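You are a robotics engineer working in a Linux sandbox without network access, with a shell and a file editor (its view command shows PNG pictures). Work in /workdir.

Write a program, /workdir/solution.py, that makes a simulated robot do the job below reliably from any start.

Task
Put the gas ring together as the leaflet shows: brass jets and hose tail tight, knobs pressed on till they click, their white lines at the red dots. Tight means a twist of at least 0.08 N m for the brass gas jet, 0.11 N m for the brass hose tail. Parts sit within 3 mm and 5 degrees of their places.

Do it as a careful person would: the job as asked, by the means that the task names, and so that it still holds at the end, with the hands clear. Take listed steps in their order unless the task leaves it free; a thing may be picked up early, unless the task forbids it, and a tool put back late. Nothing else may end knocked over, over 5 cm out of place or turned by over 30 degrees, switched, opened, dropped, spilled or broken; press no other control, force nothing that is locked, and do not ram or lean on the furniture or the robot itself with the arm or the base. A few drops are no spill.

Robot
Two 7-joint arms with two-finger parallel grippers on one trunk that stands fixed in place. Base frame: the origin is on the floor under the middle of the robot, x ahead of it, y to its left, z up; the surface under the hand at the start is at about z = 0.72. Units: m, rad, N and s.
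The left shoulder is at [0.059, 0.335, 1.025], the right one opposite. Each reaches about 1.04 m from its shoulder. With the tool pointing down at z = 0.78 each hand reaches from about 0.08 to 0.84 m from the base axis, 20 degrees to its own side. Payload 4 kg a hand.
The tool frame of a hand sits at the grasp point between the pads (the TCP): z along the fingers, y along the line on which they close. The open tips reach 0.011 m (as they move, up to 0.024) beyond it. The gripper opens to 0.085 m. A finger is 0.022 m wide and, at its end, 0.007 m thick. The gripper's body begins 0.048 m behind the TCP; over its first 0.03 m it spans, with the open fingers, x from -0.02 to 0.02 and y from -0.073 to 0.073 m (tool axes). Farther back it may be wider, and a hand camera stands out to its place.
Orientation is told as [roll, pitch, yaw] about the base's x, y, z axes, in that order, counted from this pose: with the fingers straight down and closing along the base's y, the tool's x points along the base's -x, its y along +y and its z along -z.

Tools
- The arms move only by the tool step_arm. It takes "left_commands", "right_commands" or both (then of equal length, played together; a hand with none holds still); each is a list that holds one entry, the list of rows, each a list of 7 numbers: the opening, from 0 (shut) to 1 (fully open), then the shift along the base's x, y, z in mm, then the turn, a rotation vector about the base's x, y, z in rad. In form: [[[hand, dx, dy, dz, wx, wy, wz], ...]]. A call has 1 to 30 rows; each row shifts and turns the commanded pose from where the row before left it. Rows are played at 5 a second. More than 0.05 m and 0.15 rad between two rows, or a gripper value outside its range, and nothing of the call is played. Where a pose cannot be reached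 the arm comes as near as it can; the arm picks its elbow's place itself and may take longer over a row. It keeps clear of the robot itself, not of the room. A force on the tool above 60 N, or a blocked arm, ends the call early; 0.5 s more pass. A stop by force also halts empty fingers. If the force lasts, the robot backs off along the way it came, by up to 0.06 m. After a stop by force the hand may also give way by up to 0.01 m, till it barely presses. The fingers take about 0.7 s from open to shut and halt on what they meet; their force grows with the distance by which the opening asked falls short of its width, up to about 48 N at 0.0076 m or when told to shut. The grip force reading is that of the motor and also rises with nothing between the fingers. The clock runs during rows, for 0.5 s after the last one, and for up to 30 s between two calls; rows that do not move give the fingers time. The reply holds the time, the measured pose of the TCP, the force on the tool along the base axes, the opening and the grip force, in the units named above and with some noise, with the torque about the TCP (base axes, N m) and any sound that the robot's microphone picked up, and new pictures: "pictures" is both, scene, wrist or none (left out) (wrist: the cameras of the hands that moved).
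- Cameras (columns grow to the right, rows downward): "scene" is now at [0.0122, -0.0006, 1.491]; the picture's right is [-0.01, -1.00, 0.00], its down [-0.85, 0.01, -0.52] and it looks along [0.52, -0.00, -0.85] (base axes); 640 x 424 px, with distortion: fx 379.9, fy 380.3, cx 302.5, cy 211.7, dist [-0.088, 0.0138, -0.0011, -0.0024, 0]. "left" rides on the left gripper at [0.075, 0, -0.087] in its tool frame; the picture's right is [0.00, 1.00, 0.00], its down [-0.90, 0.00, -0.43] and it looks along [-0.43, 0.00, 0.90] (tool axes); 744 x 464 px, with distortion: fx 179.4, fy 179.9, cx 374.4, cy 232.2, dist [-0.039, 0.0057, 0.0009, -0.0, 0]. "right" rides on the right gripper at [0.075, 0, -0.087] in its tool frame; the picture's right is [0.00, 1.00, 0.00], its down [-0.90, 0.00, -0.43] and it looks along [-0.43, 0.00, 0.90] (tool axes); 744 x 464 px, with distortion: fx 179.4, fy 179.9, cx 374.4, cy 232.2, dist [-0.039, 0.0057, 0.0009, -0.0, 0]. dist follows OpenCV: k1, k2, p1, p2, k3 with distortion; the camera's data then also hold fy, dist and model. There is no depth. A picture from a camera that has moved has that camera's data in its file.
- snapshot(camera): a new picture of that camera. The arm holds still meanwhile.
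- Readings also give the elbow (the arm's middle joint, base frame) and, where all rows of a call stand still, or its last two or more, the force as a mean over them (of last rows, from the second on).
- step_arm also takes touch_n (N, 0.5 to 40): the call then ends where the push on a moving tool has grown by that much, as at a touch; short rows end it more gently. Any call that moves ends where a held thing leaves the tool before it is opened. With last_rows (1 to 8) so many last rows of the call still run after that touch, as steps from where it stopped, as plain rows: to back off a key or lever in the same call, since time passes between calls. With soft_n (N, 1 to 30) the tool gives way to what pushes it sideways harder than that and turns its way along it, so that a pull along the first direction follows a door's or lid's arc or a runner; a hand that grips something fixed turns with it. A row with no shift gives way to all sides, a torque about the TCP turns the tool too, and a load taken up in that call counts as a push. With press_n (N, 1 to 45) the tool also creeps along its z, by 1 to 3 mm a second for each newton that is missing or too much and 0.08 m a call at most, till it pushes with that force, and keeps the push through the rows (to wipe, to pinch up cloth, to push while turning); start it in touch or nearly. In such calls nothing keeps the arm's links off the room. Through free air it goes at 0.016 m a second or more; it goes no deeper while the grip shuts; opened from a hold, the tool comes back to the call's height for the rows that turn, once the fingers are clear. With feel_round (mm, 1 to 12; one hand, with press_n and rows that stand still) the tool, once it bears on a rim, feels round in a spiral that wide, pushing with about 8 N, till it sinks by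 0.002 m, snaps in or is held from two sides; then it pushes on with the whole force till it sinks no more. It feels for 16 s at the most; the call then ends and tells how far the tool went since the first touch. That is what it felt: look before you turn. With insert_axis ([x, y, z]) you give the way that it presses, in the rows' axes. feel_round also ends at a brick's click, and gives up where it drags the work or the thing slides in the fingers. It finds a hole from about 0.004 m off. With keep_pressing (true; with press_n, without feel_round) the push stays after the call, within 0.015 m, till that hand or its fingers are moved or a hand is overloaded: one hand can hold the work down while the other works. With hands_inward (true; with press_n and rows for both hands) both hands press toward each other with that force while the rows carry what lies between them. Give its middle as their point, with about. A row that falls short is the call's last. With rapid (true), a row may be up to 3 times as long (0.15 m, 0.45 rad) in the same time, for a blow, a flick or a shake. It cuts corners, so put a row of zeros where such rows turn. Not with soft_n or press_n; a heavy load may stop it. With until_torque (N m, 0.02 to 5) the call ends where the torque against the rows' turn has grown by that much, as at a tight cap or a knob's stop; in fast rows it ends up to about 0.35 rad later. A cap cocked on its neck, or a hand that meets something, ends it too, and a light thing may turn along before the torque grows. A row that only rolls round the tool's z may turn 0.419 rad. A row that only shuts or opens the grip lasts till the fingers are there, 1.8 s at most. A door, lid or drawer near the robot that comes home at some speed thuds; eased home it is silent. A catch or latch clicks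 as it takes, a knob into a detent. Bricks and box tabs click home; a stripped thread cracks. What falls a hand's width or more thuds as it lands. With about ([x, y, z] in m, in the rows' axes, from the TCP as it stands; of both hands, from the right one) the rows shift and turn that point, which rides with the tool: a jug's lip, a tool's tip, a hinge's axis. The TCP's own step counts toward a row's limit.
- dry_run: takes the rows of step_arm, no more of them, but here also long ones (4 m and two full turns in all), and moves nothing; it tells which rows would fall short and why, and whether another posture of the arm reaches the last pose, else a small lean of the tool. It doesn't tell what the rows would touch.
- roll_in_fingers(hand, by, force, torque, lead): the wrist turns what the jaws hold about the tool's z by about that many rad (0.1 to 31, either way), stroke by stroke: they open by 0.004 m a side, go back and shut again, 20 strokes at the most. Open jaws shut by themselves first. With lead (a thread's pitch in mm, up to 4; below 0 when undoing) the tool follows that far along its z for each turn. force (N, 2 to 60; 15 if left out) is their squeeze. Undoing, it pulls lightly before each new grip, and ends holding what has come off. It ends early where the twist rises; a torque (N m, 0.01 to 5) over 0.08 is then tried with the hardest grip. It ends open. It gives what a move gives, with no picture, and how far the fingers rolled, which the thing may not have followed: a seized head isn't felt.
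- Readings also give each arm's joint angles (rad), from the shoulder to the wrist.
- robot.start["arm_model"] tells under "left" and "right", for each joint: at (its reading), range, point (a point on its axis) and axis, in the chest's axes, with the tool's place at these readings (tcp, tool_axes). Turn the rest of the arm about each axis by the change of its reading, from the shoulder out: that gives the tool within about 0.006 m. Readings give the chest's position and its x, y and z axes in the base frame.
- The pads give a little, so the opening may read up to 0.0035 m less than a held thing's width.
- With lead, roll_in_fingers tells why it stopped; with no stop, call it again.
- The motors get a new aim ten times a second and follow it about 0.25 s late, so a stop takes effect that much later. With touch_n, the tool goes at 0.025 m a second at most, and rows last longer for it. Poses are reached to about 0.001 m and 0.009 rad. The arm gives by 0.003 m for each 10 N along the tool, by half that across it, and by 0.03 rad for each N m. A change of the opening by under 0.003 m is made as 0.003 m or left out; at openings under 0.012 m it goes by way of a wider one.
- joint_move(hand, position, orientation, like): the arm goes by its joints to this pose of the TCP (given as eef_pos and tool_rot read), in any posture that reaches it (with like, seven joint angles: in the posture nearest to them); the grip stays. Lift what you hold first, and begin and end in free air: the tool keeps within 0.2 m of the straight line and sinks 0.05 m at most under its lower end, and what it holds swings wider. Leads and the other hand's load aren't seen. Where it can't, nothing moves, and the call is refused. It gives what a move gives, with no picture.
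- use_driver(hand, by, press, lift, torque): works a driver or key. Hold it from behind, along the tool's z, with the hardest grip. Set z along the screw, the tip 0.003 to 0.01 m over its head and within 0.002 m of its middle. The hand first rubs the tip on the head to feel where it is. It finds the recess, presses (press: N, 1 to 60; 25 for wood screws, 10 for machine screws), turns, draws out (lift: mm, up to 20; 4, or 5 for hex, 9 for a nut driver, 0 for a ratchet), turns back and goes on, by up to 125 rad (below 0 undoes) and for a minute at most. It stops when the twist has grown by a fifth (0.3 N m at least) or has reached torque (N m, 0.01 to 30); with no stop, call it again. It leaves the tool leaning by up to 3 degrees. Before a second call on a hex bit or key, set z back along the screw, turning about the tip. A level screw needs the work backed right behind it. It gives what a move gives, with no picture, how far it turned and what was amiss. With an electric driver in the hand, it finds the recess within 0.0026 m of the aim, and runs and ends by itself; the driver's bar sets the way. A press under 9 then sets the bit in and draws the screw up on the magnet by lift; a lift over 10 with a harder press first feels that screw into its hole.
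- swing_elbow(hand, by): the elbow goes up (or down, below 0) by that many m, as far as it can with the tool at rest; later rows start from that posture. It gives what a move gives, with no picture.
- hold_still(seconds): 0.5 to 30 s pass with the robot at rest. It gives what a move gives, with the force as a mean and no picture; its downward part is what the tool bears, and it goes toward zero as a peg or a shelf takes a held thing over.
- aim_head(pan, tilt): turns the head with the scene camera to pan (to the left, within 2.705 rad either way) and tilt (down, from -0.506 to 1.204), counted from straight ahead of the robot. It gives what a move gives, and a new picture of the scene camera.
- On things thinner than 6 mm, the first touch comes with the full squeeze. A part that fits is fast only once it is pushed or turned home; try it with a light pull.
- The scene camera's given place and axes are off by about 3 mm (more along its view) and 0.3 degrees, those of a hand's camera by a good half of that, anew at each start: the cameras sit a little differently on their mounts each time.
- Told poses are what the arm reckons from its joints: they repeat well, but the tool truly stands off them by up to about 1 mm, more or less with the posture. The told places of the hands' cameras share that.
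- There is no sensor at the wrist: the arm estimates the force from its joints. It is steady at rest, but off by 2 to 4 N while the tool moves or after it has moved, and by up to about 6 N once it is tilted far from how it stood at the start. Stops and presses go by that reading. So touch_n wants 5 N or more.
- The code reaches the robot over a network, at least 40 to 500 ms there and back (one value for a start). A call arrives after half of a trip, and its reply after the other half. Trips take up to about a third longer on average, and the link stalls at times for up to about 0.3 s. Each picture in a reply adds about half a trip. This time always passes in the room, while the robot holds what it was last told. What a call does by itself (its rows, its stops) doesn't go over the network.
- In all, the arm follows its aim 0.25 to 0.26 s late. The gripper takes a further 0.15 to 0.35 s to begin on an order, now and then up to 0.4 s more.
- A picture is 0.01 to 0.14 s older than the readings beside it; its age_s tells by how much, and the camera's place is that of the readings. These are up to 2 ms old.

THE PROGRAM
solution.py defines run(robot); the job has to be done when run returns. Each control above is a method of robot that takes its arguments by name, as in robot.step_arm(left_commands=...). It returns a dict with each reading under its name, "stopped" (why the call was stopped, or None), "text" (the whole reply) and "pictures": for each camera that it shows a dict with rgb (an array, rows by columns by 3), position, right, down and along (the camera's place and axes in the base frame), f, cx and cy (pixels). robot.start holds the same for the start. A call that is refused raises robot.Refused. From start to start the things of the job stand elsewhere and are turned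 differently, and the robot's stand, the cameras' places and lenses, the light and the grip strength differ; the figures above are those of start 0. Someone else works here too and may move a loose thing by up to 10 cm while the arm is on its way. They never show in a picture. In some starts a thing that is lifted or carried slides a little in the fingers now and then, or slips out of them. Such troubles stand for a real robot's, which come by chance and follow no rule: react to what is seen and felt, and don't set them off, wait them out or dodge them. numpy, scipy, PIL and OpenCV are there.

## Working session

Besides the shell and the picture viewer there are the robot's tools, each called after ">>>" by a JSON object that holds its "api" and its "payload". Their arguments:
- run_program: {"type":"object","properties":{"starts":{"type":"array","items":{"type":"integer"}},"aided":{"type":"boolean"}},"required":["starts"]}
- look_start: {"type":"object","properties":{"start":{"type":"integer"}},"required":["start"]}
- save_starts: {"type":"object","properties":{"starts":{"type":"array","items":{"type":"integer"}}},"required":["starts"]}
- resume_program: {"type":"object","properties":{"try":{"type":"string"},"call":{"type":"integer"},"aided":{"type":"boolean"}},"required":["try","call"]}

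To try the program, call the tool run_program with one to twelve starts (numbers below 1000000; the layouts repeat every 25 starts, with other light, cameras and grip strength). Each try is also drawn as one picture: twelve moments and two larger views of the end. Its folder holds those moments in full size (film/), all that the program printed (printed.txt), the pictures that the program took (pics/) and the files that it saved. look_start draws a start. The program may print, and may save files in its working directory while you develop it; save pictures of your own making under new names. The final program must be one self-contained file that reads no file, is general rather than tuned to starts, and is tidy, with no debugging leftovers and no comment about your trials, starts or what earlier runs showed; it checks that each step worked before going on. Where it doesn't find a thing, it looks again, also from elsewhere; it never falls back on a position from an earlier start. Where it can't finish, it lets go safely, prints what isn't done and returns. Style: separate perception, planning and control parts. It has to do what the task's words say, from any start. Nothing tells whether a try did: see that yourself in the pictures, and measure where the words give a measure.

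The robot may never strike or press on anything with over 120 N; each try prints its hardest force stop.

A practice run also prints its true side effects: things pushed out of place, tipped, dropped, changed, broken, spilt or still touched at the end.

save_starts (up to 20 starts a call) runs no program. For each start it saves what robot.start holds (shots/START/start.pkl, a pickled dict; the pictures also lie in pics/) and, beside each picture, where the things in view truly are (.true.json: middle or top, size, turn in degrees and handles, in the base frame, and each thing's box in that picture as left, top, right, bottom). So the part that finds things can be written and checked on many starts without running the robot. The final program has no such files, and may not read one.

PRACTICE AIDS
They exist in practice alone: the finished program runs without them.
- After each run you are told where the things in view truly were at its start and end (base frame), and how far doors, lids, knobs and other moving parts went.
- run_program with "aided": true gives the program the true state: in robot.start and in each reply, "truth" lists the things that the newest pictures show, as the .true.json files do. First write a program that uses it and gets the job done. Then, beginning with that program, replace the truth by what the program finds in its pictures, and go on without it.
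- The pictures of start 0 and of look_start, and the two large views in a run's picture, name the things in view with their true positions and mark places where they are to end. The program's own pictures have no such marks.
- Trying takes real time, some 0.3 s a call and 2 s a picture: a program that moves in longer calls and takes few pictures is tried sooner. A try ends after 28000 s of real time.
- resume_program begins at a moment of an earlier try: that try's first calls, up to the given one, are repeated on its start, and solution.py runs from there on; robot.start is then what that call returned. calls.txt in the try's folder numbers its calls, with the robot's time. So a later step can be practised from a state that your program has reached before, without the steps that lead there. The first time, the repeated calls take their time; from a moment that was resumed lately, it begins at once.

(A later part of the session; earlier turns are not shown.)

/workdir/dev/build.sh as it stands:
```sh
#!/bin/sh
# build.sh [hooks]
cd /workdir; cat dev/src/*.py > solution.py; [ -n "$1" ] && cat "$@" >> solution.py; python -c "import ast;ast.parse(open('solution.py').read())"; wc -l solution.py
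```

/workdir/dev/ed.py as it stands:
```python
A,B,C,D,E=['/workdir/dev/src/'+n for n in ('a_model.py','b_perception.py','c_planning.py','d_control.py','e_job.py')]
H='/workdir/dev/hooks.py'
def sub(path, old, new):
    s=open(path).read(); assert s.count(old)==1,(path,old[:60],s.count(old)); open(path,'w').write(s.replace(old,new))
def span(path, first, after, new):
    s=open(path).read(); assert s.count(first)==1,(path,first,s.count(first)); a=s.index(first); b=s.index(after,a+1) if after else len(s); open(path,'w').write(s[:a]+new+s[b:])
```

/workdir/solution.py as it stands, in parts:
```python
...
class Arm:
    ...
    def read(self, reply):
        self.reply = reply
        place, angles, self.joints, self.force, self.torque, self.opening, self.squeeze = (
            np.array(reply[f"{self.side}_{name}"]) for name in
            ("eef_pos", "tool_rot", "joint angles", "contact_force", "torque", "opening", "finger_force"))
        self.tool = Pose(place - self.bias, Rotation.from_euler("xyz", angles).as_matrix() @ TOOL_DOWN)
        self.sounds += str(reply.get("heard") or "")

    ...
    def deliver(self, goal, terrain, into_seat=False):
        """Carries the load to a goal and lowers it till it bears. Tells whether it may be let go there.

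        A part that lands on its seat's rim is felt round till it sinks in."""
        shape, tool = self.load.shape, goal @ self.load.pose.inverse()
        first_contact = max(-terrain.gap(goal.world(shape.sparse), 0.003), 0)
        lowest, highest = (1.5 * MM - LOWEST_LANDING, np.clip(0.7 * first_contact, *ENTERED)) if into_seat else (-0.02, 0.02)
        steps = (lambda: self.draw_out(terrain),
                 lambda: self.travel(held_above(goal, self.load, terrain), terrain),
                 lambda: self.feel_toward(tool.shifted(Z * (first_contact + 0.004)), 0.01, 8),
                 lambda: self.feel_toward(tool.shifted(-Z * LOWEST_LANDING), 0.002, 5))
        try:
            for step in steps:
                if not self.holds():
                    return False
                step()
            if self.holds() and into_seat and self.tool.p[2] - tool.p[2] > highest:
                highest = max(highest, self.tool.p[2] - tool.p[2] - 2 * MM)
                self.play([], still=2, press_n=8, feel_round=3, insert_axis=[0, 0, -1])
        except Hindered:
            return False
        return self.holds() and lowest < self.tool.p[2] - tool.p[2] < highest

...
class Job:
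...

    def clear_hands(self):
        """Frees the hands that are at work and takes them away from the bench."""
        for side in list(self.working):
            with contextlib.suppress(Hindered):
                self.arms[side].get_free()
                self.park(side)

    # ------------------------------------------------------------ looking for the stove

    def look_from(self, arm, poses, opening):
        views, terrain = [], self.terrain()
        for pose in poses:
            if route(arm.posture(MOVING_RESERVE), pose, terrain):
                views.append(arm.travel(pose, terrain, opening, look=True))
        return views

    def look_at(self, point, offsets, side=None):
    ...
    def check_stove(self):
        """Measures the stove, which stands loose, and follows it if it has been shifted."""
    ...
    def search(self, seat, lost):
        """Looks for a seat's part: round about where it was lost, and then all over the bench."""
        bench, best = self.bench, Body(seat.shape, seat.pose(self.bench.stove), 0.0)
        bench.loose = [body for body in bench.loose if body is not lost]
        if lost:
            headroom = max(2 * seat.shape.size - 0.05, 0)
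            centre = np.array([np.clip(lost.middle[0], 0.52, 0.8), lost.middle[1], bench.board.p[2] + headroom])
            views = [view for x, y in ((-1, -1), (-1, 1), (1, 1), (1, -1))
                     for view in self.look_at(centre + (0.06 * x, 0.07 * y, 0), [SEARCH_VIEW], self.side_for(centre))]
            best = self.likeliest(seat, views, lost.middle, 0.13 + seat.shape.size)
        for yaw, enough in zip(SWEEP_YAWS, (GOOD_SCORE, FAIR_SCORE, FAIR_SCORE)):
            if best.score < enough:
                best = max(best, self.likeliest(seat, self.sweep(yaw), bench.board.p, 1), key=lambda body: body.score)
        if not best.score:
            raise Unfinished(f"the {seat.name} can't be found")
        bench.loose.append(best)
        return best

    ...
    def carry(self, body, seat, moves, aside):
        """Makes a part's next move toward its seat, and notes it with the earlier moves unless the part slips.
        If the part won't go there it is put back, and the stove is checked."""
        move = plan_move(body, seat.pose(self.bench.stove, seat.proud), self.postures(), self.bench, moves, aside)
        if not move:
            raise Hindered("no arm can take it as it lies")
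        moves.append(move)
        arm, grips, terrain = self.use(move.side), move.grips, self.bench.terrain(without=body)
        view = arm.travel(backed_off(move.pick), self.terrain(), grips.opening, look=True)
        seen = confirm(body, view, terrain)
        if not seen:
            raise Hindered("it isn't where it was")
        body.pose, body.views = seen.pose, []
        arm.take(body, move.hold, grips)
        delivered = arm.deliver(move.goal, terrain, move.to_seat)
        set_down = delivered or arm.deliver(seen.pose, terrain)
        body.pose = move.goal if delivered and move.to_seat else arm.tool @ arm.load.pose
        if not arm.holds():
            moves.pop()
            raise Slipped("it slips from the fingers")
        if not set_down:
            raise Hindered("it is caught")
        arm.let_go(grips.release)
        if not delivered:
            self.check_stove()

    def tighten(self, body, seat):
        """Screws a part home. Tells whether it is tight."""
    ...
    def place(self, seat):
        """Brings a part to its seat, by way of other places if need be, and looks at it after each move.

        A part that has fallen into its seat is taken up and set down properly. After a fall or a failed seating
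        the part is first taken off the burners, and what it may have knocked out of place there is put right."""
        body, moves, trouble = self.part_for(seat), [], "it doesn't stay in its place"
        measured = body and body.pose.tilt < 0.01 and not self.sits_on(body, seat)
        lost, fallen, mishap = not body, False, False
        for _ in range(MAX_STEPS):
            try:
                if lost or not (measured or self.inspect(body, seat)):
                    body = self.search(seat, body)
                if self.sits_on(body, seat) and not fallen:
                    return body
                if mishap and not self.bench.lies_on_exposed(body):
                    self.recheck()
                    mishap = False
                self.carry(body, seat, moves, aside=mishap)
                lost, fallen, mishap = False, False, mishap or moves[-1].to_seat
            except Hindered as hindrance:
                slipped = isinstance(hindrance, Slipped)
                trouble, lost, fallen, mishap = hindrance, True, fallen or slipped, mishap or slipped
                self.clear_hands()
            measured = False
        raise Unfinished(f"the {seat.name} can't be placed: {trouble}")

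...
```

>>> {"api": "run_program", "payload": {"starts": [200,201,202,203,212,222]}}

```text
start 200: the program ran to its end; ended at 1120 s after 480 calls; force stops 0; side effects: none; picture: runs/023_start200/film.png
truly, at the start (base frame, m): burner drip ring middle [0.516, 0.457, 0.737], turned -20.0 degrees; burner throat middle [0.856, 0.276, 0.739], turned 90.0 degrees; large flame crown middle [0.527, 0.079, 0.736], turned 5.0 degrees; large burner cap middle [0.535, 0.332, 0.737], turned -36.0 degrees; round pan support middle [0.723, 0.405, 0.763], turned -90.0 degrees; burner drip ring middle [0.518, -0.339, 0.737], turned 71.0 degrees; burner throat middle [0.799, -0.187, 0.749], turned -136.0 degrees; small flame crown middle [0.698, 0.275, 0.736], turned 5.0 degrees; small burner cap middle [0.547, -0.2, 0.737], turned -64.0 degrees; round pan support middle [0.703, -0.402, 0.763], turned -21.0 degrees; brass gas jet middle [0.555, 0.143, 0.739], turned -1.0 degrees; gas ring knob middle [0.514, 0.167, 0.74], turned 12.0 degrees; brass gas jet middle [0.54, -0.043, 0.739], turned 0.0 degrees; gas ring knob middle [0.559, -0.129, 0.74], turned 81.0 degrees; brass hose tail middle [0.502, 0.008, 0.734], turned 138.0 degrees; table gas ring middle [0.693, 0.043, 0.761], turned -90.0 degrees
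truly, at the end (base frame, m): burner drip ring middle [0.719, 0.141, 0.779], turned -35.0 degrees; burner throat middle [0.719, 0.141, 0.795], turned 74.0 degrees; large flame crown middle [0.719, 0.142, 0.815], turned 25.0 degrees; large burner cap middle [0.719, 0.142, 0.822], turned -49.0 degrees; round pan support middle [0.719, 0.142, 0.805], turned -180.0 degrees; burner drip ring middle [0.719, -0.054, 0.779], turned 85.0 degrees; burner throat middle [0.719, -0.053, 0.795], turned -119.0 degrees; small flame crown middle [0.719, -0.053, 0.815], turned 45.0 degrees; small burner cap middle [0.719, -0.053, 0.822], turned -108.0 degrees; round pan support middle [0.719, -0.054, 0.805], turned 0.0 degrees; gas ring knob middle [0.619, 0.092, 0.785], turned -90.0 degrees; gas ring knob middle [0.62, -0.005, 0.785], turned -91.0 degrees; brass hose tail middle [0.775, 0.044, 0.794], turned 84.0 degrees
The hose tail is tight: it withstands 0.45 N m.
The left gas jet is tight: it withstands 0.32 N m.
The right gas jet is tight: it withstands 0.21 N m.
The left knob has clicked home.
The right knob has clicked home.
The gas ring is put together.

start 201: the program ran to its end; ended at 1200 s after 485 calls; force stops 0; side effects: none; picture: runs/023_start201/film.png
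truly, at the start (base frame, m): burner drip ring middle [0.561, 0.465, 0.737], turned 2.0 degrees; burner throat middle [0.847, 0.315, 0.739], turned -109.0 degrees; large flame crown middle [0.675, -0.197, 0.736], turned -90.0 degrees; large burner cap middle [0.555, 0.305, 0.737], turned -33.0 degrees; round pan support middle [0.76, 0.465, 0.761], turned -46.0 degrees; burner drip ring middle [0.551, -0.347, 0.737], turned -87.0 degrees; burner throat middle [0.845, -0.188, 0.739], turned -7.0 degrees; small flame crown middle [0.675, 0.283, 0.736], turned -90.0 degrees; small burner cap middle [0.574, -0.232, 0.737], turned -157.0 degrees; round pan support middle [0.723, -0.319, 0.763], turned -90.0 degrees; brass gas jet middle [0.518, 0.134, 0.739], turned 165.0 degrees; gas ring knob middle [0.532, 0.209, 0.74], turned 33.0 degrees; brass gas jet middle [0.553, 0.001, 0.739], turned -117.0 degrees; gas ring knob middle [0.543, -0.132, 0.74], turned -119.0 degrees; brass hose tail middle [0.56, 0.076, 0.739], turned -1.0 degrees; table gas ring middle [0.693, 0.043, 0.761], turned -90.0 degrees
truly, at the end (base frame, m): burner drip ring middle [0.719, 0.141, 0.779], turned -163.0 degrees; burner throat middle [0.719, 0.141, 0.795], turned -133.0 degrees; large flame crown middle [0.718, 0.141, 0.815], turned 30.0 degrees; large burner cap middle [0.719, 0.141, 0.822], turned -50.0 degrees; round pan support middle [0.719, 0.141, 0.805], turned -90.0 degrees; burner drip ring middle [0.718, -0.053, 0.779], turned -87.0 degrees; burner throat middle [0.719, -0.054, 0.795], turned 10.0 degrees; small flame crown middle [0.719, -0.053, 0.815], turned -64.0 degrees; small burner cap middle [0.718, -0.052, 0.822], turned -52.0 degrees; round pan support middle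 [0.718, -0.054, 0.805], turned -90.0 degrees; gas ring knob middle [0.619, 0.092, 0.785], turned -90.0 degrees; gas ring knob middle [0.619, -0.005, 0.785], turned -91.0 degrees; brass hose tail middle [0.774, 0.044, 0.794], turned -149.0 degrees
The hose tail is tight: it withstands 0.39 N m.
The left gas jet is tight: it withstands 0.22 N m.
The right gas jet is tight: it withstands 0.20 N m.
The left knob has clicked home.
The right knob has clicked home.
The gas ring is put together.

start 202: the program ran to its end; ended at 945 s after 431 calls; force stops 0; side effects: none; picture: runs/023_start202/film.png
truly, at the start (base frame, m): burner drip ring middle [0.568, 0.418, 0.737], turned -90.0 degrees; burner throat middle [0.791, 0.281, 0.749], turned 66.0 degrees; large flame crown middle [0.675, -0.197, 0.736], turned -90.0 degrees; large burner cap middle [0.576, 0.289, 0.737], turned -3.0 degrees; round pan support middle [0.748, 0.427, 0.763], turned 64.0 degrees; burner drip ring middle [0.552, -0.37, 0.737], turned -93.0 degrees; burner throat middle [0.79, -0.193, 0.749], turned 0.0 degrees; small flame crown middle [0.675, 0.283, 0.736], turned -90.0 degrees; small burner cap middle [0.581, -0.228, 0.737], turned -36.0 degrees; round pan support middle [0.723, -0.319, 0.763], turned -90.0 degrees; brass gas jet middle [0.516, 0.089, 0.739], turned 104.0 degrees; gas ring knob middle [0.52, 0.19, 0.74], turned -25.0 degrees; brass gas jet middle [0.539, -0.112, 0.739], turned -84.0 degrees; gas ring knob middle [0.53, -0.159, 0.74], turned -109.0 degrees; brass hose tail middle [0.543, 0.043, 0.748], turned -90.0 degrees; table gas ring middle [0.693, 0.043, 0.761], turned -90.0 degrees
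truly, at the end (base frame, m): burner drip ring middle [0.718, 0.14, 0.779], turned -150.0 degrees; burner throat middle [0.717, 0.14, 0.795], turned 54.0 degrees; large flame crown middle [0.718, 0.139, 0.815], turned 29.0 degrees; large burner cap middle [0.718, 0.14, 0.822], turned -17.0 degrees; round pan support middle [0.716, 0.141, 0.805], turned 0.0 degrees; burner drip ring middle [0.717, -0.055, 0.779], turned -109.0 degrees; burner throat middle [0.717, -0.054, 0.795], turned 17.0 degrees; small flame crown middle [0.717, -0.054, 0.815], turned -58.0 degrees; small burner cap middle [0.717, -0.054, 0.822], turned -83.0 degrees; round pan support middle [0.716, -0.055, 0.805], turned -90.0 degrees; gas ring knob middle [0.618, 0.091, 0.785], turned -90.0 degrees; gas ring knob middle [0.618, -0.006, 0.785], turned -90.0 degrees; brass hose tail middle [0.773, 0.043, 0.794], turned -136.0 degrees
The hose tail is tight: it withstands 0.41 N m.
The left gas jet is tight: it withstands 0.44 N m.
The right gas jet is tight: it withstands 0.46 N m.
The left knob has clicked home.
The right knob has clicked home.
The gas ring is put together.

start 203: the program ran to its end; ended at 1106 s after 500 calls; force stops 0; side effects: none; picture: runs/023_start203/film.png
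truly, at the start (base frame, m): burner drip ring middle [0.611, 0.422, 0.737], turned 3.0 degrees; burner throat middle [0.839, 0.177, 0.739], turned 103.0 degrees; large flame crown middle [0.675, -0.197, 0.736], turned -90.0 degrees; large burner cap middle [0.502, 0.28, 0.734], turned -120.0 degrees; round pan support middle [0.806, 0.449, 0.76], turned 55.0 degrees; burner drip ring middle [0.538, -0.369, 0.737], turned -81.0 degrees; burner throat middle [0.824, -0.198, 0.739], turned -118.0 degrees; small flame crown middle [0.698, 0.266, 0.736], turned -4.0 degrees; small burner cap middle [0.56, -0.262, 0.737], turned 5.0 degrees; round pan support middle [0.725, -0.338, 0.763], turned 170.0 degrees; brass gas jet middle [0.564, 0.1, 0.739], turned 46.0 degrees; gas ring knob middle [0.54, 0.183, 0.74], turned -115.0 degrees; brass gas jet middle [0.543, -0.017, 0.739], turned -90.0 degrees; gas ring knob middle [0.527, -0.076, 0.74], turned -47.0 degrees; brass hose tail middle [0.478, 0.11, 0.729], turned -69.0 degrees; table gas ring middle [0.693, 0.043, 0.761], turned -90.0 degrees
truly, at the end (base frame, m): burner drip ring middle [0.718, 0.139, 0.779], turned -27.0 degrees; burner throat middle [0.717, 0.14, 0.795], turned 72.0 degrees; large flame crown middle [0.717, 0.139, 0.815], turned -120.0 degrees; large burner cap middle [0.717, 0.139, 0.822], turned -84.0 degrees; round pan support middle [0.717, 0.141, 0.805], turned 0.0 degrees; burner drip ring middle [0.718, -0.054, 0.779], turned -98.0 degrees; burner throat middle [0.717, -0.054, 0.795], turned -117.0 degrees; small flame crown middle [0.717, -0.054, 0.815], turned 55.0 degrees; small burner cap middle [0.718, -0.054, 0.822], turned 109.0 degrees; round pan support middle [0.716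, -0.055, 0.805], turned -180.0 degrees; gas ring knob middle [0.618, 0.091, 0.785], turned -90.0 degrees; gas ring knob middle [0.618, -0.006, 0.785], turned -90.0 degrees; brass hose tail middle [0.773, 0.043, 0.794], turned -134.0 degrees
The hose tail is tight: it withstands 0.24 N m.
The left gas jet is tight: it withstands 0.35 N m.
The right gas jet is tight: it withstands 0.37 N m.
The left knob has clicked home.
The right knob has clicked home.
The gas ring is put together.

start 212: the program ran to its end; ended at 1125 s after 501 calls; force stops 0; side effects: none; picture: runs/023_start212/film.png
truly, at the start (base frame, m): burner drip ring middle [0.539, 0.495, 0.737], turned 177.0 degrees; burner throat middle [0.843, 0.41, 0.739], turned 12.0 degrees; large flame crown middle [0.675, -0.097, 0.736], turned -90.0 degrees; large burner cap middle [0.543, 0.393, 0.737], turned 89.0 degrees; round pan support middle [0.73, 0.569, 0.763], turned 162.0 degrees; burner drip ring middle [0.534, -0.252, 0.737], turned -17.0 degrees; burner throat middle [0.76, -0.092, 0.749], turned -90.0 degrees; small flame crown middle [0.685, 0.433, 0.736], turned -135.0 degrees; small burner cap middle [0.501, -0.082, 0.734], turned -158.0 degrees; round pan support middle [0.723, -0.219, 0.763], turned -90.0 degrees; brass gas jet middle [0.543, 0.203, 0.739], turned -90.0 degrees; gas ring knob middle [0.556, 0.274, 0.74], turned 16.0 degrees; brass gas jet middle [0.525, 0.127, 0.739], turned 56.0 degrees; gas ring knob middle [0.54, 0.003, 0.74], turned -65.0 degrees; brass hose tail middle [0.545, 0.164, 0.739], turned -75.0 degrees; table gas ring middle [0.693, 0.143, 0.761], turned -90.0 degrees
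truly, at the end (base frame, m): burner drip ring middle [0.718, 0.24, 0.779], turned -49.0 degrees; burner throat middle [0.718, 0.24, 0.795], turned 17.0 degrees; large flame crown middle [0.718, 0.24, 0.815], turned -45.0 degrees; large burner cap middle [0.718, 0.24, 0.822], turned 73.0 degrees; round pan support middle [0.717, 0.241, 0.805], turned 90.0 degrees; burner drip ring middle [0.717, 0.047, 0.779], turned 119.0 degrees; burner throat middle [0.718, 0.046, 0.795], turned -75.0 degrees; small flame crown middle [0.718, 0.046, 0.815], turned 148.0 degrees; small burner cap middle [0.718, 0.046, 0.822], turned 10.0 degrees; round pan support middle [0.718, 0.045, 0.805], turned -90.0 degrees; gas ring knob middle [0.618, 0.191, 0.785], turned -90.0 degrees; gas ring knob middle [0.618, 0.094, 0.785], turned -91.0 degrees; brass hose tail middle [0.773, 0.143, 0.794], turned -135.0 degrees; gas ring board middle [0.655, 0.143, 0.725], turned -90.0 degrees
The hose tail is tight: it withstands 0.42 N m.
The left gas jet is tight: it withstands 0.32 N m.
The right gas jet is tight: it withstands 0.29 N m.
The left knob has clicked home.
The right knob has clicked home.
The gas ring is put together.

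start 222: the program ran to its end; ended at 1159 s after 510 calls; force stops 0; side effects: none; picture: runs/023_start222/film.png
truly, at the start (base frame, m): burner drip ring middle [0.522, 0.453, 0.737], turned -161.0 degrees; burner throat middle [0.852, 0.224, 0.739], turned 169.0 degrees; large flame crown middle [0.675, -0.197, 0.736], turned -90.0 degrees; large burner cap middle [0.548, 0.277, 0.737], turned -177.0 degrees; round pan support middle [0.773, 0.481, 0.76], turned -136.0 degrees; burner drip ring middle [0.55, -0.374, 0.737], turned -128.0 degrees; burner throat middle [0.817, -0.193, 0.744], turned 175.0 degrees; small flame crown middle [0.675, 0.283, 0.736], turned -90.0 degrees; small burner cap middle [0.589, -0.201, 0.737], turned -171.0 degrees; round pan support middle [0.723, -0.319, 0.763], turned -90.0 degrees; brass gas jet middle [0.543, 0.138, 0.739], turned 97.0 degrees; gas ring knob middle [0.526, 0.213, 0.74], turned -4.0 degrees; brass gas jet middle [0.56, -0.048, 0.739], turned 39.0 degrees; gas ring knob middle [0.555, -0.126, 0.74], turned 93.0 degrees; brass hose tail middle [0.506, 0.055, 0.734], turned 138.0 degrees; table gas ring middle [0.693, 0.043, 0.761], turned -90.0 degrees
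truly, at the end (base frame, m): burner drip ring middle [0.717, 0.139, 0.779], turned 151.0 degrees; burner throat middle [0.717, 0.14, 0.795], turned 139.0 degrees; large flame crown middle [0.717, 0.14, 0.815], turned -104.0 degrees; large burner cap middle [0.718, 0.14, 0.822], turned 169.0 degrees; round pan support middle [0.716, 0.139, 0.805], turned 180.0 degrees; burner drip ring middle [0.718, -0.055, 0.779], turned -124.0 degrees; burner throat middle [0.717, -0.054, 0.795], turned -126.0 degrees; small flame crown middle [0.717, -0.054, 0.815], turned -58.0 degrees; small burner cap middle [0.718, -0.054, 0.822], turned 143.0 degrees; round pan support middle [0.717, -0.055, 0.805], turned -90.0 degrees; gas ring knob middle [0.618, 0.091, 0.785], turned -89.0 degrees; gas ring knob middle [0.618, -0.006, 0.785], turned -91.0 degrees; brass hose tail middle [0.773, 0.043, 0.794], turned 73.0 degrees
The hose tail is tight: it withstands 0.34 N m.
The left gas jet is tight: it withstands 0.22 N m.
The right gas jet is tight: it withstands 0.27 N m.
The left knob has clicked home.
The right knob has clicked home.
The gas ring is put together.
```

```bash
cd /workdir && md5sum solution.py && ls runs/023_start200 runs/023_start200/film && ls runs/023_start200/pics | tail -4 && cat runs/023_start200/printed.txt && python - <<'E'
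from PIL import Image
import glob
ims=[]
for r in sorted(glob.glob('/workdir/runs/023_*')):
    f=sorted(glob.glob(r+'/pics/*t.png'),key=lambda f:int(f.split('/')[-1].split('_')[0]))[-1]
    im=Image.open(f).convert('RGB'); ims.append(im.resize((620,387)))
W=Image.new('RGB',(1240,1161))
for k,im in enumerate(ims): W.paste(im,(620*(k%2),387*(k//2)))
W.save('/tmp/ends.png')
E
```

```text
658c46813abce1eaf10cdd712d360e67  solution.py
runs/023_start200:
calls.txt
film
film.png
pics
printed.txt
solution.py

runs/023_start200/film:
00_0s.png
01_39s.png
02_66s.png
03_133s.png
04_191s.png
05_273s.png
06_340s.png
07_480s.png
08_662s.png
09_865s.png
10_962s.png
11_1120s.png
529_right.json
529_right.png
530_right.json
530_right.png
The hose tail is tight: it withstands 0.45 N m.
The left gas jet is tight: it withstands 0.32 N m.
The right gas jet is tight: it withstands 0.21 N m.
The left knob has clicked home.
The right knob has clicked home.
The gas ring is put together.
```

View /workdir/runs/023_start222/film.png

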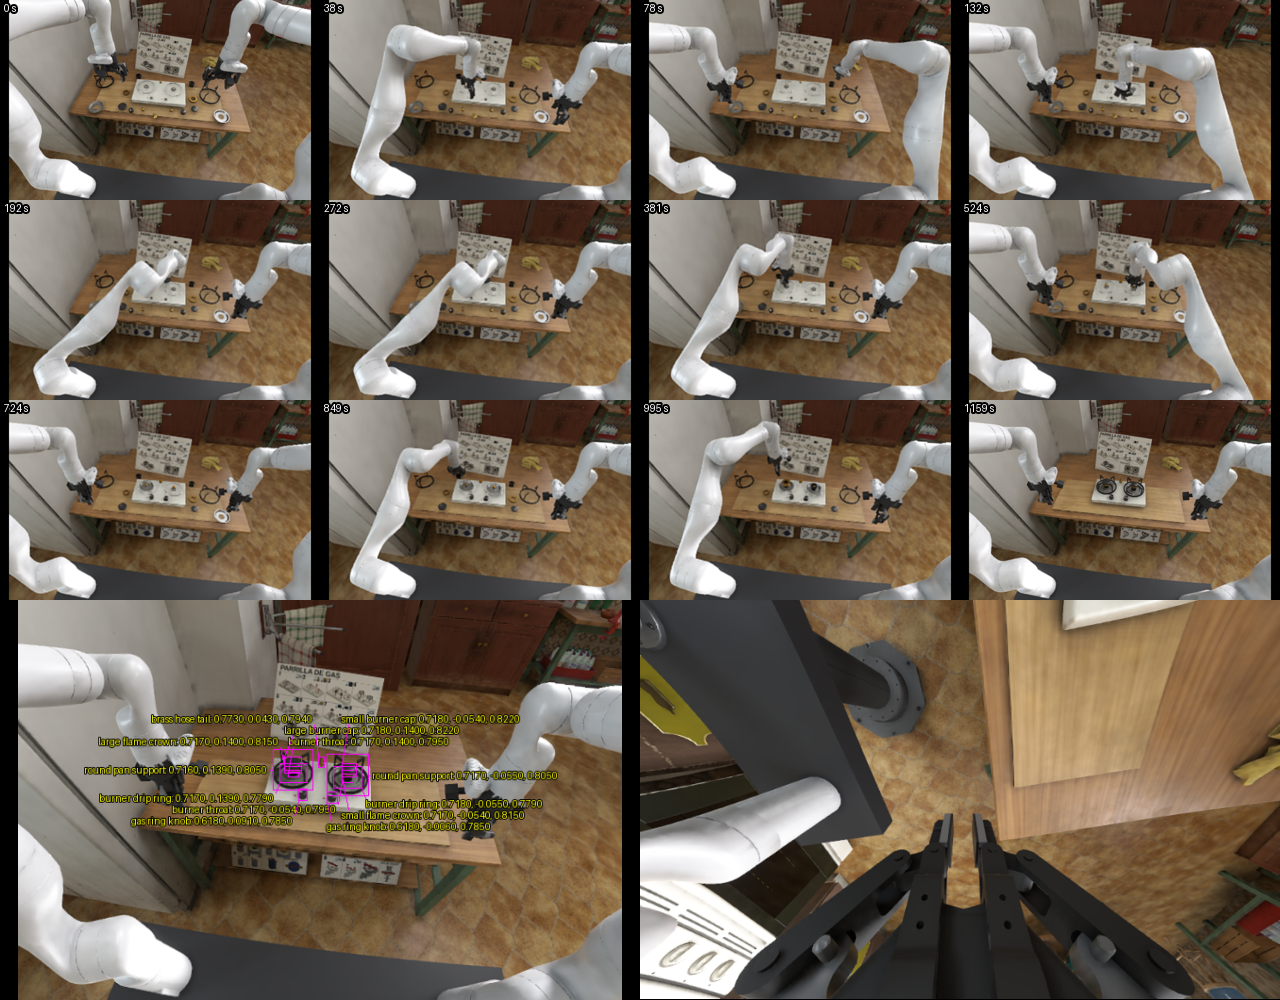

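```bash
cd /workdir && python - <<'E'
exec(open('/workdir/dev/ed.py').read())
sub(E,'''        bench.loose = [body for body in bench.loose if body is not lost]
''','''        bench.loose = [body for body in bench.loose if body is not lost]
        print(f"Looking for the {seat.name}.")
''')
sub(E,'''        if not delivered:
            self.check_stove()
''','''        if not delivered:
            print(f"The {seat.name} didn't get to its goal and has been put back.")
            self.check_stove()
''')
sub(E,'''                trouble, lost, fallen, mishap = hindrance, True, fallen or slipped, mishap or slipped
                self.clear_hands()
''','''                trouble, lost, fallen, mishap = hindrance, True, fallen or slipped, mishap or slipped
                self.break_off(seat, hindrance)
''')
sub(E,'''                except Hindered:
                    self.clear_hands()
            if fast:''','''                except Hindered as hindrance:
                    self.break_off(seat, hindrance)
            if fast:''')
sub(E,'''    # ------------------------------------------------------------ looking for the stove
''','''    def break_off(self, seat, hindrance):
        print(f"Trouble with the {seat.name}: {hindrance}.")
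        self.clear_hands()

    # ------------------------------------------------------------ looking for the stove
''')
E
dev/build.sh && rm -rf dev/src_ctx10c && cp -r dev/src dev/src_ctx10c && md5sum solution.py && diff runs/023_start200/solution.py solution.py
```

```text
2011 solution.py
e17390fbe1061c2a82836858a07a891a  solution.py
1706a1707,1710
>     def break_off(self, seat, hindrance):
>         print(f"Trouble with the {seat.name}: {hindrance}.")
>         self.clear_hands()
> 
1856a1861
>         print(f"Looking for the {seat.name}.")
1909a1915
>             print(f"The {seat.name} didn't get to its goal and has been put back.")
1967c1973
<                 self.clear_hands()
---
>                 self.break_off(seat, hindrance)
1980,1981c1986,1987
<                 except Hindered:
<                     self.clear_hands()
---
>                 except Hindered as hindrance:
>                     self.break_off(seat, hindrance)
```

>>> {"api": "run_program", "payload": {"starts": [204,205,206,207,208,209]}}

```text
start 204: the program ran to its end; ended at 1294 s after 526 calls; force stops 0; side effects: none; picture: runs/024_start204/film.png
truly, at the start (base frame, m): burner drip ring middle [0.532, 0.345, 0.737], turned -168.0 degrees; burner throat middle [0.822, 0.176, 0.739], turned 1.0 degrees; large flame crown middle [0.675, -0.297, 0.736], turned -90.0 degrees; large burner cap middle [0.565, 0.219, 0.737], turned -179.0 degrees; round pan support middle [0.751, 0.335, 0.763], turned -8.0 degrees; burner drip ring middle [0.516, -0.456, 0.737], turned -153.0 degrees; burner throat middle [0.835, -0.298, 0.739], turned -22.0 degrees; small flame crown middle [0.675, 0.183, 0.736], turned -90.0 degrees; small burner cap middle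 [0.5, -0.324, 0.733], turned -131.0 degrees; round pan support middle [0.709, -0.502, 0.763], turned 55.0 degrees; brass gas jet middle [0.543, 0.003, 0.739], turned -90.0 degrees; gas ring knob middle [0.5, 0.03, 0.736], turned 94.0 degrees; brass gas jet middle [0.524, -0.147, 0.739], turned 59.0 degrees; gas ring knob middle [0.547, -0.238, 0.74], turned 105.0 degrees; brass hose tail middle [0.561, -0.046, 0.739], turned -84.0 degrees; table gas ring middle [0.693, -0.057, 0.761], turned -90.0 degrees
truly, at the end (base frame, m): burner drip ring middle [0.718, 0.04, 0.779], turned 41.0 degrees; burner throat middle [0.717, 0.04, 0.795], turned 0.0 degrees; large flame crown middle [0.717, 0.04, 0.815], turned -120.0 degrees; large burner cap middle [0.717, 0.039, 0.822], turned 78.0 degrees; round pan support middle [0.717, 0.04, 0.805], turned -90.0 degrees; burner drip ring middle [0.717, -0.154, 0.779], turned -139.0 degrees; burner throat middle [0.717, -0.154, 0.795], turned 3.0 degrees; small flame crown middle [0.718, -0.154, 0.815], turned -150.0 degrees; small burner cap middle [0.718, -0.154, 0.822], turned -64.0 degrees; round pan support middle [0.717, -0.154, 0.805], turned 90.0 degrees; gas ring knob middle [0.618, -0.009, 0.785], turned -91.0 degrees; gas ring knob middle [0.618, -0.106, 0.785], turned -90.0 degrees; brass hose tail middle [0.773, -0.057, 0.794], turned 119.0 degrees
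The hose tail is tight: it withstands 0.44 N m.
The left gas jet is tight: it withstands 0.39 N m.
The right gas jet is tight: it withstands 0.29 N m.
The left knob has clicked home.
The right knob has clicked home.
Trouble with the right small flame crown: it isn't where it was.
Looking for the right small flame crown.
The gas ring is put together.

start 205: the program ran to its end; ended at 962 s after 451 calls; force stops 0; side effects: none; picture: runs/024_start205/film.png
truly, at the start (base frame, m): burner drip ring middle [0.524, 0.46, 0.737], turned -105.0 degrees; burner throat middle [0.838, 0.282, 0.739], turned -179.0 degrees; large flame crown middle [0.675, -0.197, 0.736], turned -90.0 degrees; large burner cap middle [0.521, 0.29, 0.737], turned 94.0 degrees; round pan support middle [0.765, 0.419, 0.763], turned 125.0 degrees; burner drip ring middle [0.523, -0.349, 0.737], turned -119.0 degrees; burner throat middle [0.832, -0.19, 0.739], turned -138.0 degrees; small flame crown middle [0.604, 0.305, 0.736], turned 101.0 degrees; small burner cap middle [0.501, -0.225, 0.734], turned 161.0 degrees; round pan support middle [0.723, -0.319, 0.763], turned -90.0 degrees; brass gas jet middle [0.535, 0.08, 0.739], turned -146.0 degrees; gas ring knob middle [0.511, 0.155, 0.74], turned -78.0 degrees; brass gas jet middle [0.566, 0.002, 0.739], turned 94.0 degrees; gas ring knob middle [0.517, -0.032, 0.74], turned -143.0 degrees; brass hose tail middle [0.543, 0.043, 0.748], turned -90.0 degrees; table gas ring middle [0.693, 0.043, 0.761], turned -90.0 degrees
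truly, at the end (base frame, m): burner drip ring middle [0.718, 0.14, 0.779], turned -152.0 degrees; burner throat middle [0.718, 0.14, 0.795], turned 158.0 degrees; large flame crown middle [0.717, 0.14, 0.815], turned 30.0 degrees; large burner cap middle [0.718, 0.14, 0.822], turned 79.0 degrees; round pan support middle [0.717, 0.14, 0.805], turned 90.0 degrees; burner drip ring middle [0.717, -0.053, 0.779], turned -131.0 degrees; burner throat middle [0.717, -0.054, 0.795], turned -105.0 degrees; small flame crown middle [0.717, -0.054, 0.815], turned -6.0 degrees; small burner cap middle [0.717, -0.053, 0.822], turned 86.0 degrees; round pan support middle [0.717, -0.054, 0.805], turned -90.0 degrees; gas ring knob middle [0.618, 0.091, 0.785], turned -90.0 degrees; gas ring knob middle [0.618, -0.006, 0.785], turned -90.0 degrees; brass hose tail middle [0.773, 0.043, 0.794], turned -30.0 degrees
The hose tail is tight: it withstands 0.34 N m.
The left gas jet is tight: it withstands 0.36 N m.
The right gas jet is tight: it withstands 0.36 N m.
The left knob has clicked home.
The right knob has clicked home.
The gas ring is put together.

start 206: the program ran to its end; ended at 1382 s after 548 calls; force stops 0; side effects: none; picture: runs/024_start206/film.png
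truly, at the start (base frame, m): burner drip ring middle [0.549, 0.465, 0.737], turned 109.0 degrees; burner throat middle [0.786, 0.275, 0.749], turned -60.0 degrees; large flame crown middle [0.675, -0.197, 0.736], turned -90.0 degrees; large burner cap middle [0.501, 0.343, 0.734], turned 92.0 degrees; round pan support middle [0.777, 0.472, 0.76], turned 98.0 degrees; burner drip ring middle [0.533, -0.403, 0.736], turned -106.0 degrees; burner throat middle [0.76, -0.192, 0.749], turned -90.0 degrees; small flame crown middle [0.676, 0.298, 0.736], turned 134.0 degrees; small burner cap middle [0.521, -0.278, 0.737], turned -18.0 degrees; round pan support middle [0.705, -0.391, 0.763], turned 179.0 degrees; brass gas jet middle [0.543, 0.103, 0.739], turned -90.0 degrees; gas ring knob middle [0.549, 0.163, 0.74], turned 56.0 degrees; brass gas jet middle [0.489, -0.012, 0.729], turned -94.0 degrees; gas ring knob middle [0.56, -0.144, 0.74], turned 99.0 degrees; brass hose tail middle [0.54, 0.067, 0.739], turned 169.0 degrees; table gas ring middle [0.693, 0.043, 0.761], turned -90.0 degrees
truly, at the end (base frame, m): burner drip ring middle [0.718, 0.14, 0.779], turned -115.0 degrees; burner throat middle [0.718, 0.14, 0.795], turned -73.0 degrees; large flame crown middle [0.718, 0.141, 0.815], turned -121.0 degrees; large burner cap middle [0.718, 0.14, 0.822], turned 125.0 degrees; round pan support middle [0.718, 0.14, 0.805], turned 0.0 degrees; burner drip ring middle [0.717, -0.054, 0.779], turned 73.0 degrees; burner throat middle [0.718, -0.054, 0.795], turned -75.0 degrees; small flame crown middle [0.717, -0.054, 0.815], turned 165.0 degrees; small burner cap middle [0.717, -0.054, 0.822], turned -93.0 degrees; round pan support middle [0.718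, -0.055, 0.805], turned -90.0 degrees; gas ring knob middle [0.618, 0.091, 0.785], turned -91.0 degrees; gas ring knob middle [0.619, -0.006, 0.785], turned -90.0 degrees; brass hose tail middle [0.773, 0.043, 0.794], turned -150.0 degrees
The hose tail is tight: it withstands 0.51 N m.
The left gas jet is tight: it withstands 0.50 N m.
The right gas jet is tight: it withstands 0.49 N m.
The left knob has clicked home.
The right knob has clicked home.
Trouble with the left large burner cap: it slips from the fingers.
Looking for the left large burner cap.
Trouble with the left pan support: it slips from the fingers.
Looking for the left pan support.
The gas ring is put together.

start 207: the program ran to its end; ended at 1082 s after 499 calls; force stops 0; side effects: none; picture: runs/024_start207/film.png
truly, at the start (base frame, m): burner drip ring middle [0.558, 0.52, 0.737], turned 161.0 degrees; burner throat middle [0.76, 0.328, 0.749], turned -90.0 degrees; large flame crown middle [0.691, -0.204, 0.736], turned -103.0 degrees; large burner cap middle [0.539, 0.353, 0.737], turned -88.0 degrees; round pan support middle [0.764, 0.468, 0.763], turned -61.0 degrees; burner drip ring middle [0.549, -0.331, 0.737], turned 47.0 degrees; burner throat middle [0.848, -0.091, 0.739], turned 167.0 degrees; small flame crown middle [0.675, 0.333, 0.736], turned -90.0 degrees; small burner cap middle [0.516, -0.18, 0.737], turned -98.0 degrees; round pan support middle [0.725, -0.328, 0.763], turned 3.0 degrees; brass gas jet middle [0.543, 0.153, 0.739], turned -90.0 degrees; gas ring knob middle [0.534, 0.199, 0.74], turned -107.0 degrees; brass gas jet middle [0.533, 0.018, 0.739], turned 105.0 degrees; gas ring knob middle [0.534, -0.066, 0.74], turned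 33.0 degrees; brass hose tail middle [0.506, 0.074, 0.734], turned -157.0 degrees; table gas ring middle [0.693, 0.093, 0.761], turned -90.0 degrees
truly, at the end (base frame, m): burner drip ring middle [0.718, 0.19, 0.779], turned 122.0 degrees; burner throat middle [0.717, 0.19, 0.795], turned -60.0 degrees; large flame crown middle [0.717, 0.19, 0.815], turned -27.0 degrees; large burner cap middle [0.717, 0.19, 0.822], turned -104.0 degrees; round pan support middle [0.718, 0.19, 0.805], turned -90.0 degrees; burner drip ring middle [0.718, -0.005, 0.779], turned 32.0 degrees; burner throat middle [0.717, -0.004, 0.795], turned -137.0 degrees; small flame crown middle [0.717, -0.004, 0.815], turned -78.0 degrees; small burner cap middle [0.717, -0.005, 0.822], turned 28.0 degrees; round pan support middle [0.718, -0.004, 0.805], turned 90.0 degrees; gas ring knob middle [0.618, 0.141, 0.785], turned -90.0 degrees; gas ring knob middle [0.618, 0.044, 0.785], turned -89.0 degrees; brass hose tail middle [0.773, 0.093, 0.794], turned -118.0 degrees
The hose tail is tight: it withstands 0.27 N m.
The left gas jet is tight: it withstands 0.31 N m.
The right gas jet is tight: it withstands 0.27 N m.
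The left knob has clicked home.
The right knob has clicked home.
Trouble with the left drip ring: it slips from the fingers.
Looking for the left drip ring.
Trouble with the left burner throat: it slips from the fingers.
Looking for the left burner throat.
The gas ring is put together.

start 208: the program ran to its end; ended at 1269 s after 500 calls; force stops 0; side effects: none; picture: runs/024_start208/film.png
truly, at the start (base frame, m): burner drip ring middle [0.543, 0.463, 0.737], turned -17.0 degrees; burner throat middle [0.784, 0.3, 0.749], turned -106.0 degrees; large flame crown middle [0.56, -0.294, 0.736], turned 91.0 degrees; large burner cap middle [0.54, 0.274, 0.737], turned 157.0 degrees; round pan support middle [0.782, 0.444, 0.761], turned 65.0 degrees; burner drip ring middle [0.515, -0.404, 0.735], turned -17.0 degrees; burner throat middle [0.821, -0.195, 0.739], turned 79.0 degrees; small flame crown middle [0.669, 0.295, 0.736], turned 135.0 degrees; small burner cap middle [0.503, -0.207, 0.735], turned -134.0 degrees; round pan support middle [0.714, -0.361, 0.763], turned -94.0 degrees; brass gas jet middle [0.533, 0.088, 0.739], turned -59.0 degrees; gas ring knob middle [0.555, 0.171, 0.74], turned 62.0 degrees; brass gas jet middle [0.555, -0.033, 0.739], turned -88.0 degrees; gas ring knob middle [0.526, -0.107, 0.74], turned -109.0 degrees; brass hose tail middle [0.555, 0.028, 0.739], turned -146.0 degrees; table gas ring middle [0.693, 0.043, 0.761], turned -90.0 degrees
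truly, at the end (base frame, m): burner drip ring middle [0.715, 0.141, 0.779], turned -166.0 degrees; burner throat middle [0.715, 0.142, 0.795], turned -121.0 degrees; large flame crown middle [0.715, 0.142, 0.815], turned 59.0 degrees; large burner cap middle [0.716, 0.142, 0.822], turned 158.0 degrees; round pan support middle [0.715, 0.141, 0.805], turned 1.0 degrees; burner drip ring middle [0.716, -0.053, 0.779], turned 179.0 degrees; burner throat middle [0.718, -0.053, 0.795], turned 80.0 degrees; small flame crown middle [0.717, -0.053, 0.815], turned 166.0 degrees; small burner cap middle [0.717, -0.053, 0.822], turned 46.0 degrees; round pan support middle [0.717, -0.053, 0.805], turned -90.0 degrees; gas ring knob middle [0.617, 0.092, 0.785], turned -90.0 degrees; gas ring knob middle [0.617, -0.005, 0.785], turned -89.0 degrees; brass hose tail middle [0.772, 0.045, 0.794], turned 146.0 degrees
The hose tail is tight: it withstands 0.27 N m.
The left gas jet is tight: it withstands 0.22 N m.
The right gas jet is tight: it withstands 0.50 N m.
The left knob has clicked home.
Trouble with the right knob: it isn't where it was.
Looking for the right knob.
The right knob has clicked home.
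The gas ring is put together.

start 209: the program ran to its end; ended at 1194 s after 521 calls; force stops 0; side effects: none; picture: runs/024_start209/film.png
truly, at the start (base frame, m): burner drip ring middle [0.568, 0.418, 0.737], turned -90.0 degrees; burner throat middle [0.83, 0.331, 0.739], turned 82.0 degrees; large flame crown middle [0.675, -0.197, 0.736], turned -90.0 degrees; large burner cap middle [0.537, 0.271, 0.737], turned 134.0 degrees; round pan support middle [0.716, 0.463, 0.763], turned 11.0 degrees; burner drip ring middle [0.528, -0.407, 0.736], turned 109.0 degrees; burner throat middle [0.76, -0.192, 0.749], turned -90.0 degrees; small flame crown middle [0.656, 0.305, 0.736], turned -51.0 degrees; small burner cap middle [0.524, -0.229, 0.737], turned -88.0 degrees; round pan support middle [0.71, -0.369, 0.763], turned 140.0 degrees; brass gas jet middle [0.543, 0.103, 0.739], turned -90.0 degrees; gas ring knob middle [0.54, 0.183, 0.74], turned -115.0 degrees; brass gas jet middle [0.552, 0.023, 0.739], turned -144.0 degrees; gas ring knob middle [0.553, -0.16, 0.74], turned -45.0 degrees; brass hose tail middle [0.556, 0.062, 0.739], turned -175.0 degrees; table gas ring middle [0.693, 0.043, 0.761], turned -90.0 degrees
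truly, at the end (base frame, m): burner drip ring middle [0.717, 0.14, 0.779], turned -121.0 degrees; burner throat middle [0.717, 0.14, 0.795], turned 48.0 degrees; large flame crown middle [0.717, 0.14, 0.815], turned -120.0 degrees; large burner cap middle [0.718, 0.14, 0.822], turned 133.0 degrees; round pan support middle [0.717, 0.14, 0.805], turned -90.0 degrees; burner drip ring middle [0.717, -0.053, 0.779], turned -83.0 degrees; burner throat middle [0.717, -0.054, 0.795], turned -75.0 degrees; small flame crown middle [0.718, -0.054, 0.815], turned -3.0 degrees; small burner cap middle [0.717, -0.054, 0.822], turned -12.0 degrees; round pan support middle [0.716, -0.055, 0.805], turned -180.0 degrees; gas ring knob middle [0.618, 0.091, 0.785], turned -90.0 degrees; gas ring knob middle [0.618, -0.006, 0.785], turned -91.0 degrees; brass hose tail middle [0.773, 0.043, 0.794], turned -119.0 degrees
The hose tail is tight: it withstands 0.31 N m.
The left gas jet is tight: it withstands 0.32 N m.
The right gas jet is tight: it withstands 0.26 N m.
The left knob has clicked home.
Trouble with the right knob: the fingers didn't close on the part.
Looking for the right knob.
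The right knob has clicked home.
Trouble with the right drip ring: it slips from the fingers.
Looking for the right drip ring.
Trouble with the left pan support: it slips from the fingers.
Looking for the left pan support.
The gas ring is put together.
```

```bash
cd /workdir && md5sum solution.py && cat > dev/ends.py <<'E'
# the last close views of each run of a batch, cut to the stove
import sys,glob
from PIL import Image, ImageDraw
rs=sorted(glob.glob(f'/workdir/runs/{sys.argv[1]}_*'))
W=Image.new('RGB',(1240,387*((len(rs)+1)//2)))
for k,r in enumerate(rs):
    f=sorted(glob.glob(r+'/pics/*t.png'),key=lambda f:int(f.split('/')[-1].split('_')[0]))[-1]
    im=Image.open(f).convert('RGB').resize((620,387)); ImageDraw.Draw(im).text((4,4),r[-3:],fill='yellow')
    W.paste(im,(620*(k%2),387*(k//2)))
W.save('/tmp/ends.png')
E
python dev/ends.py 024
```

```text
e17390fbe1061c2a82836858a07a891a  solution.py
```

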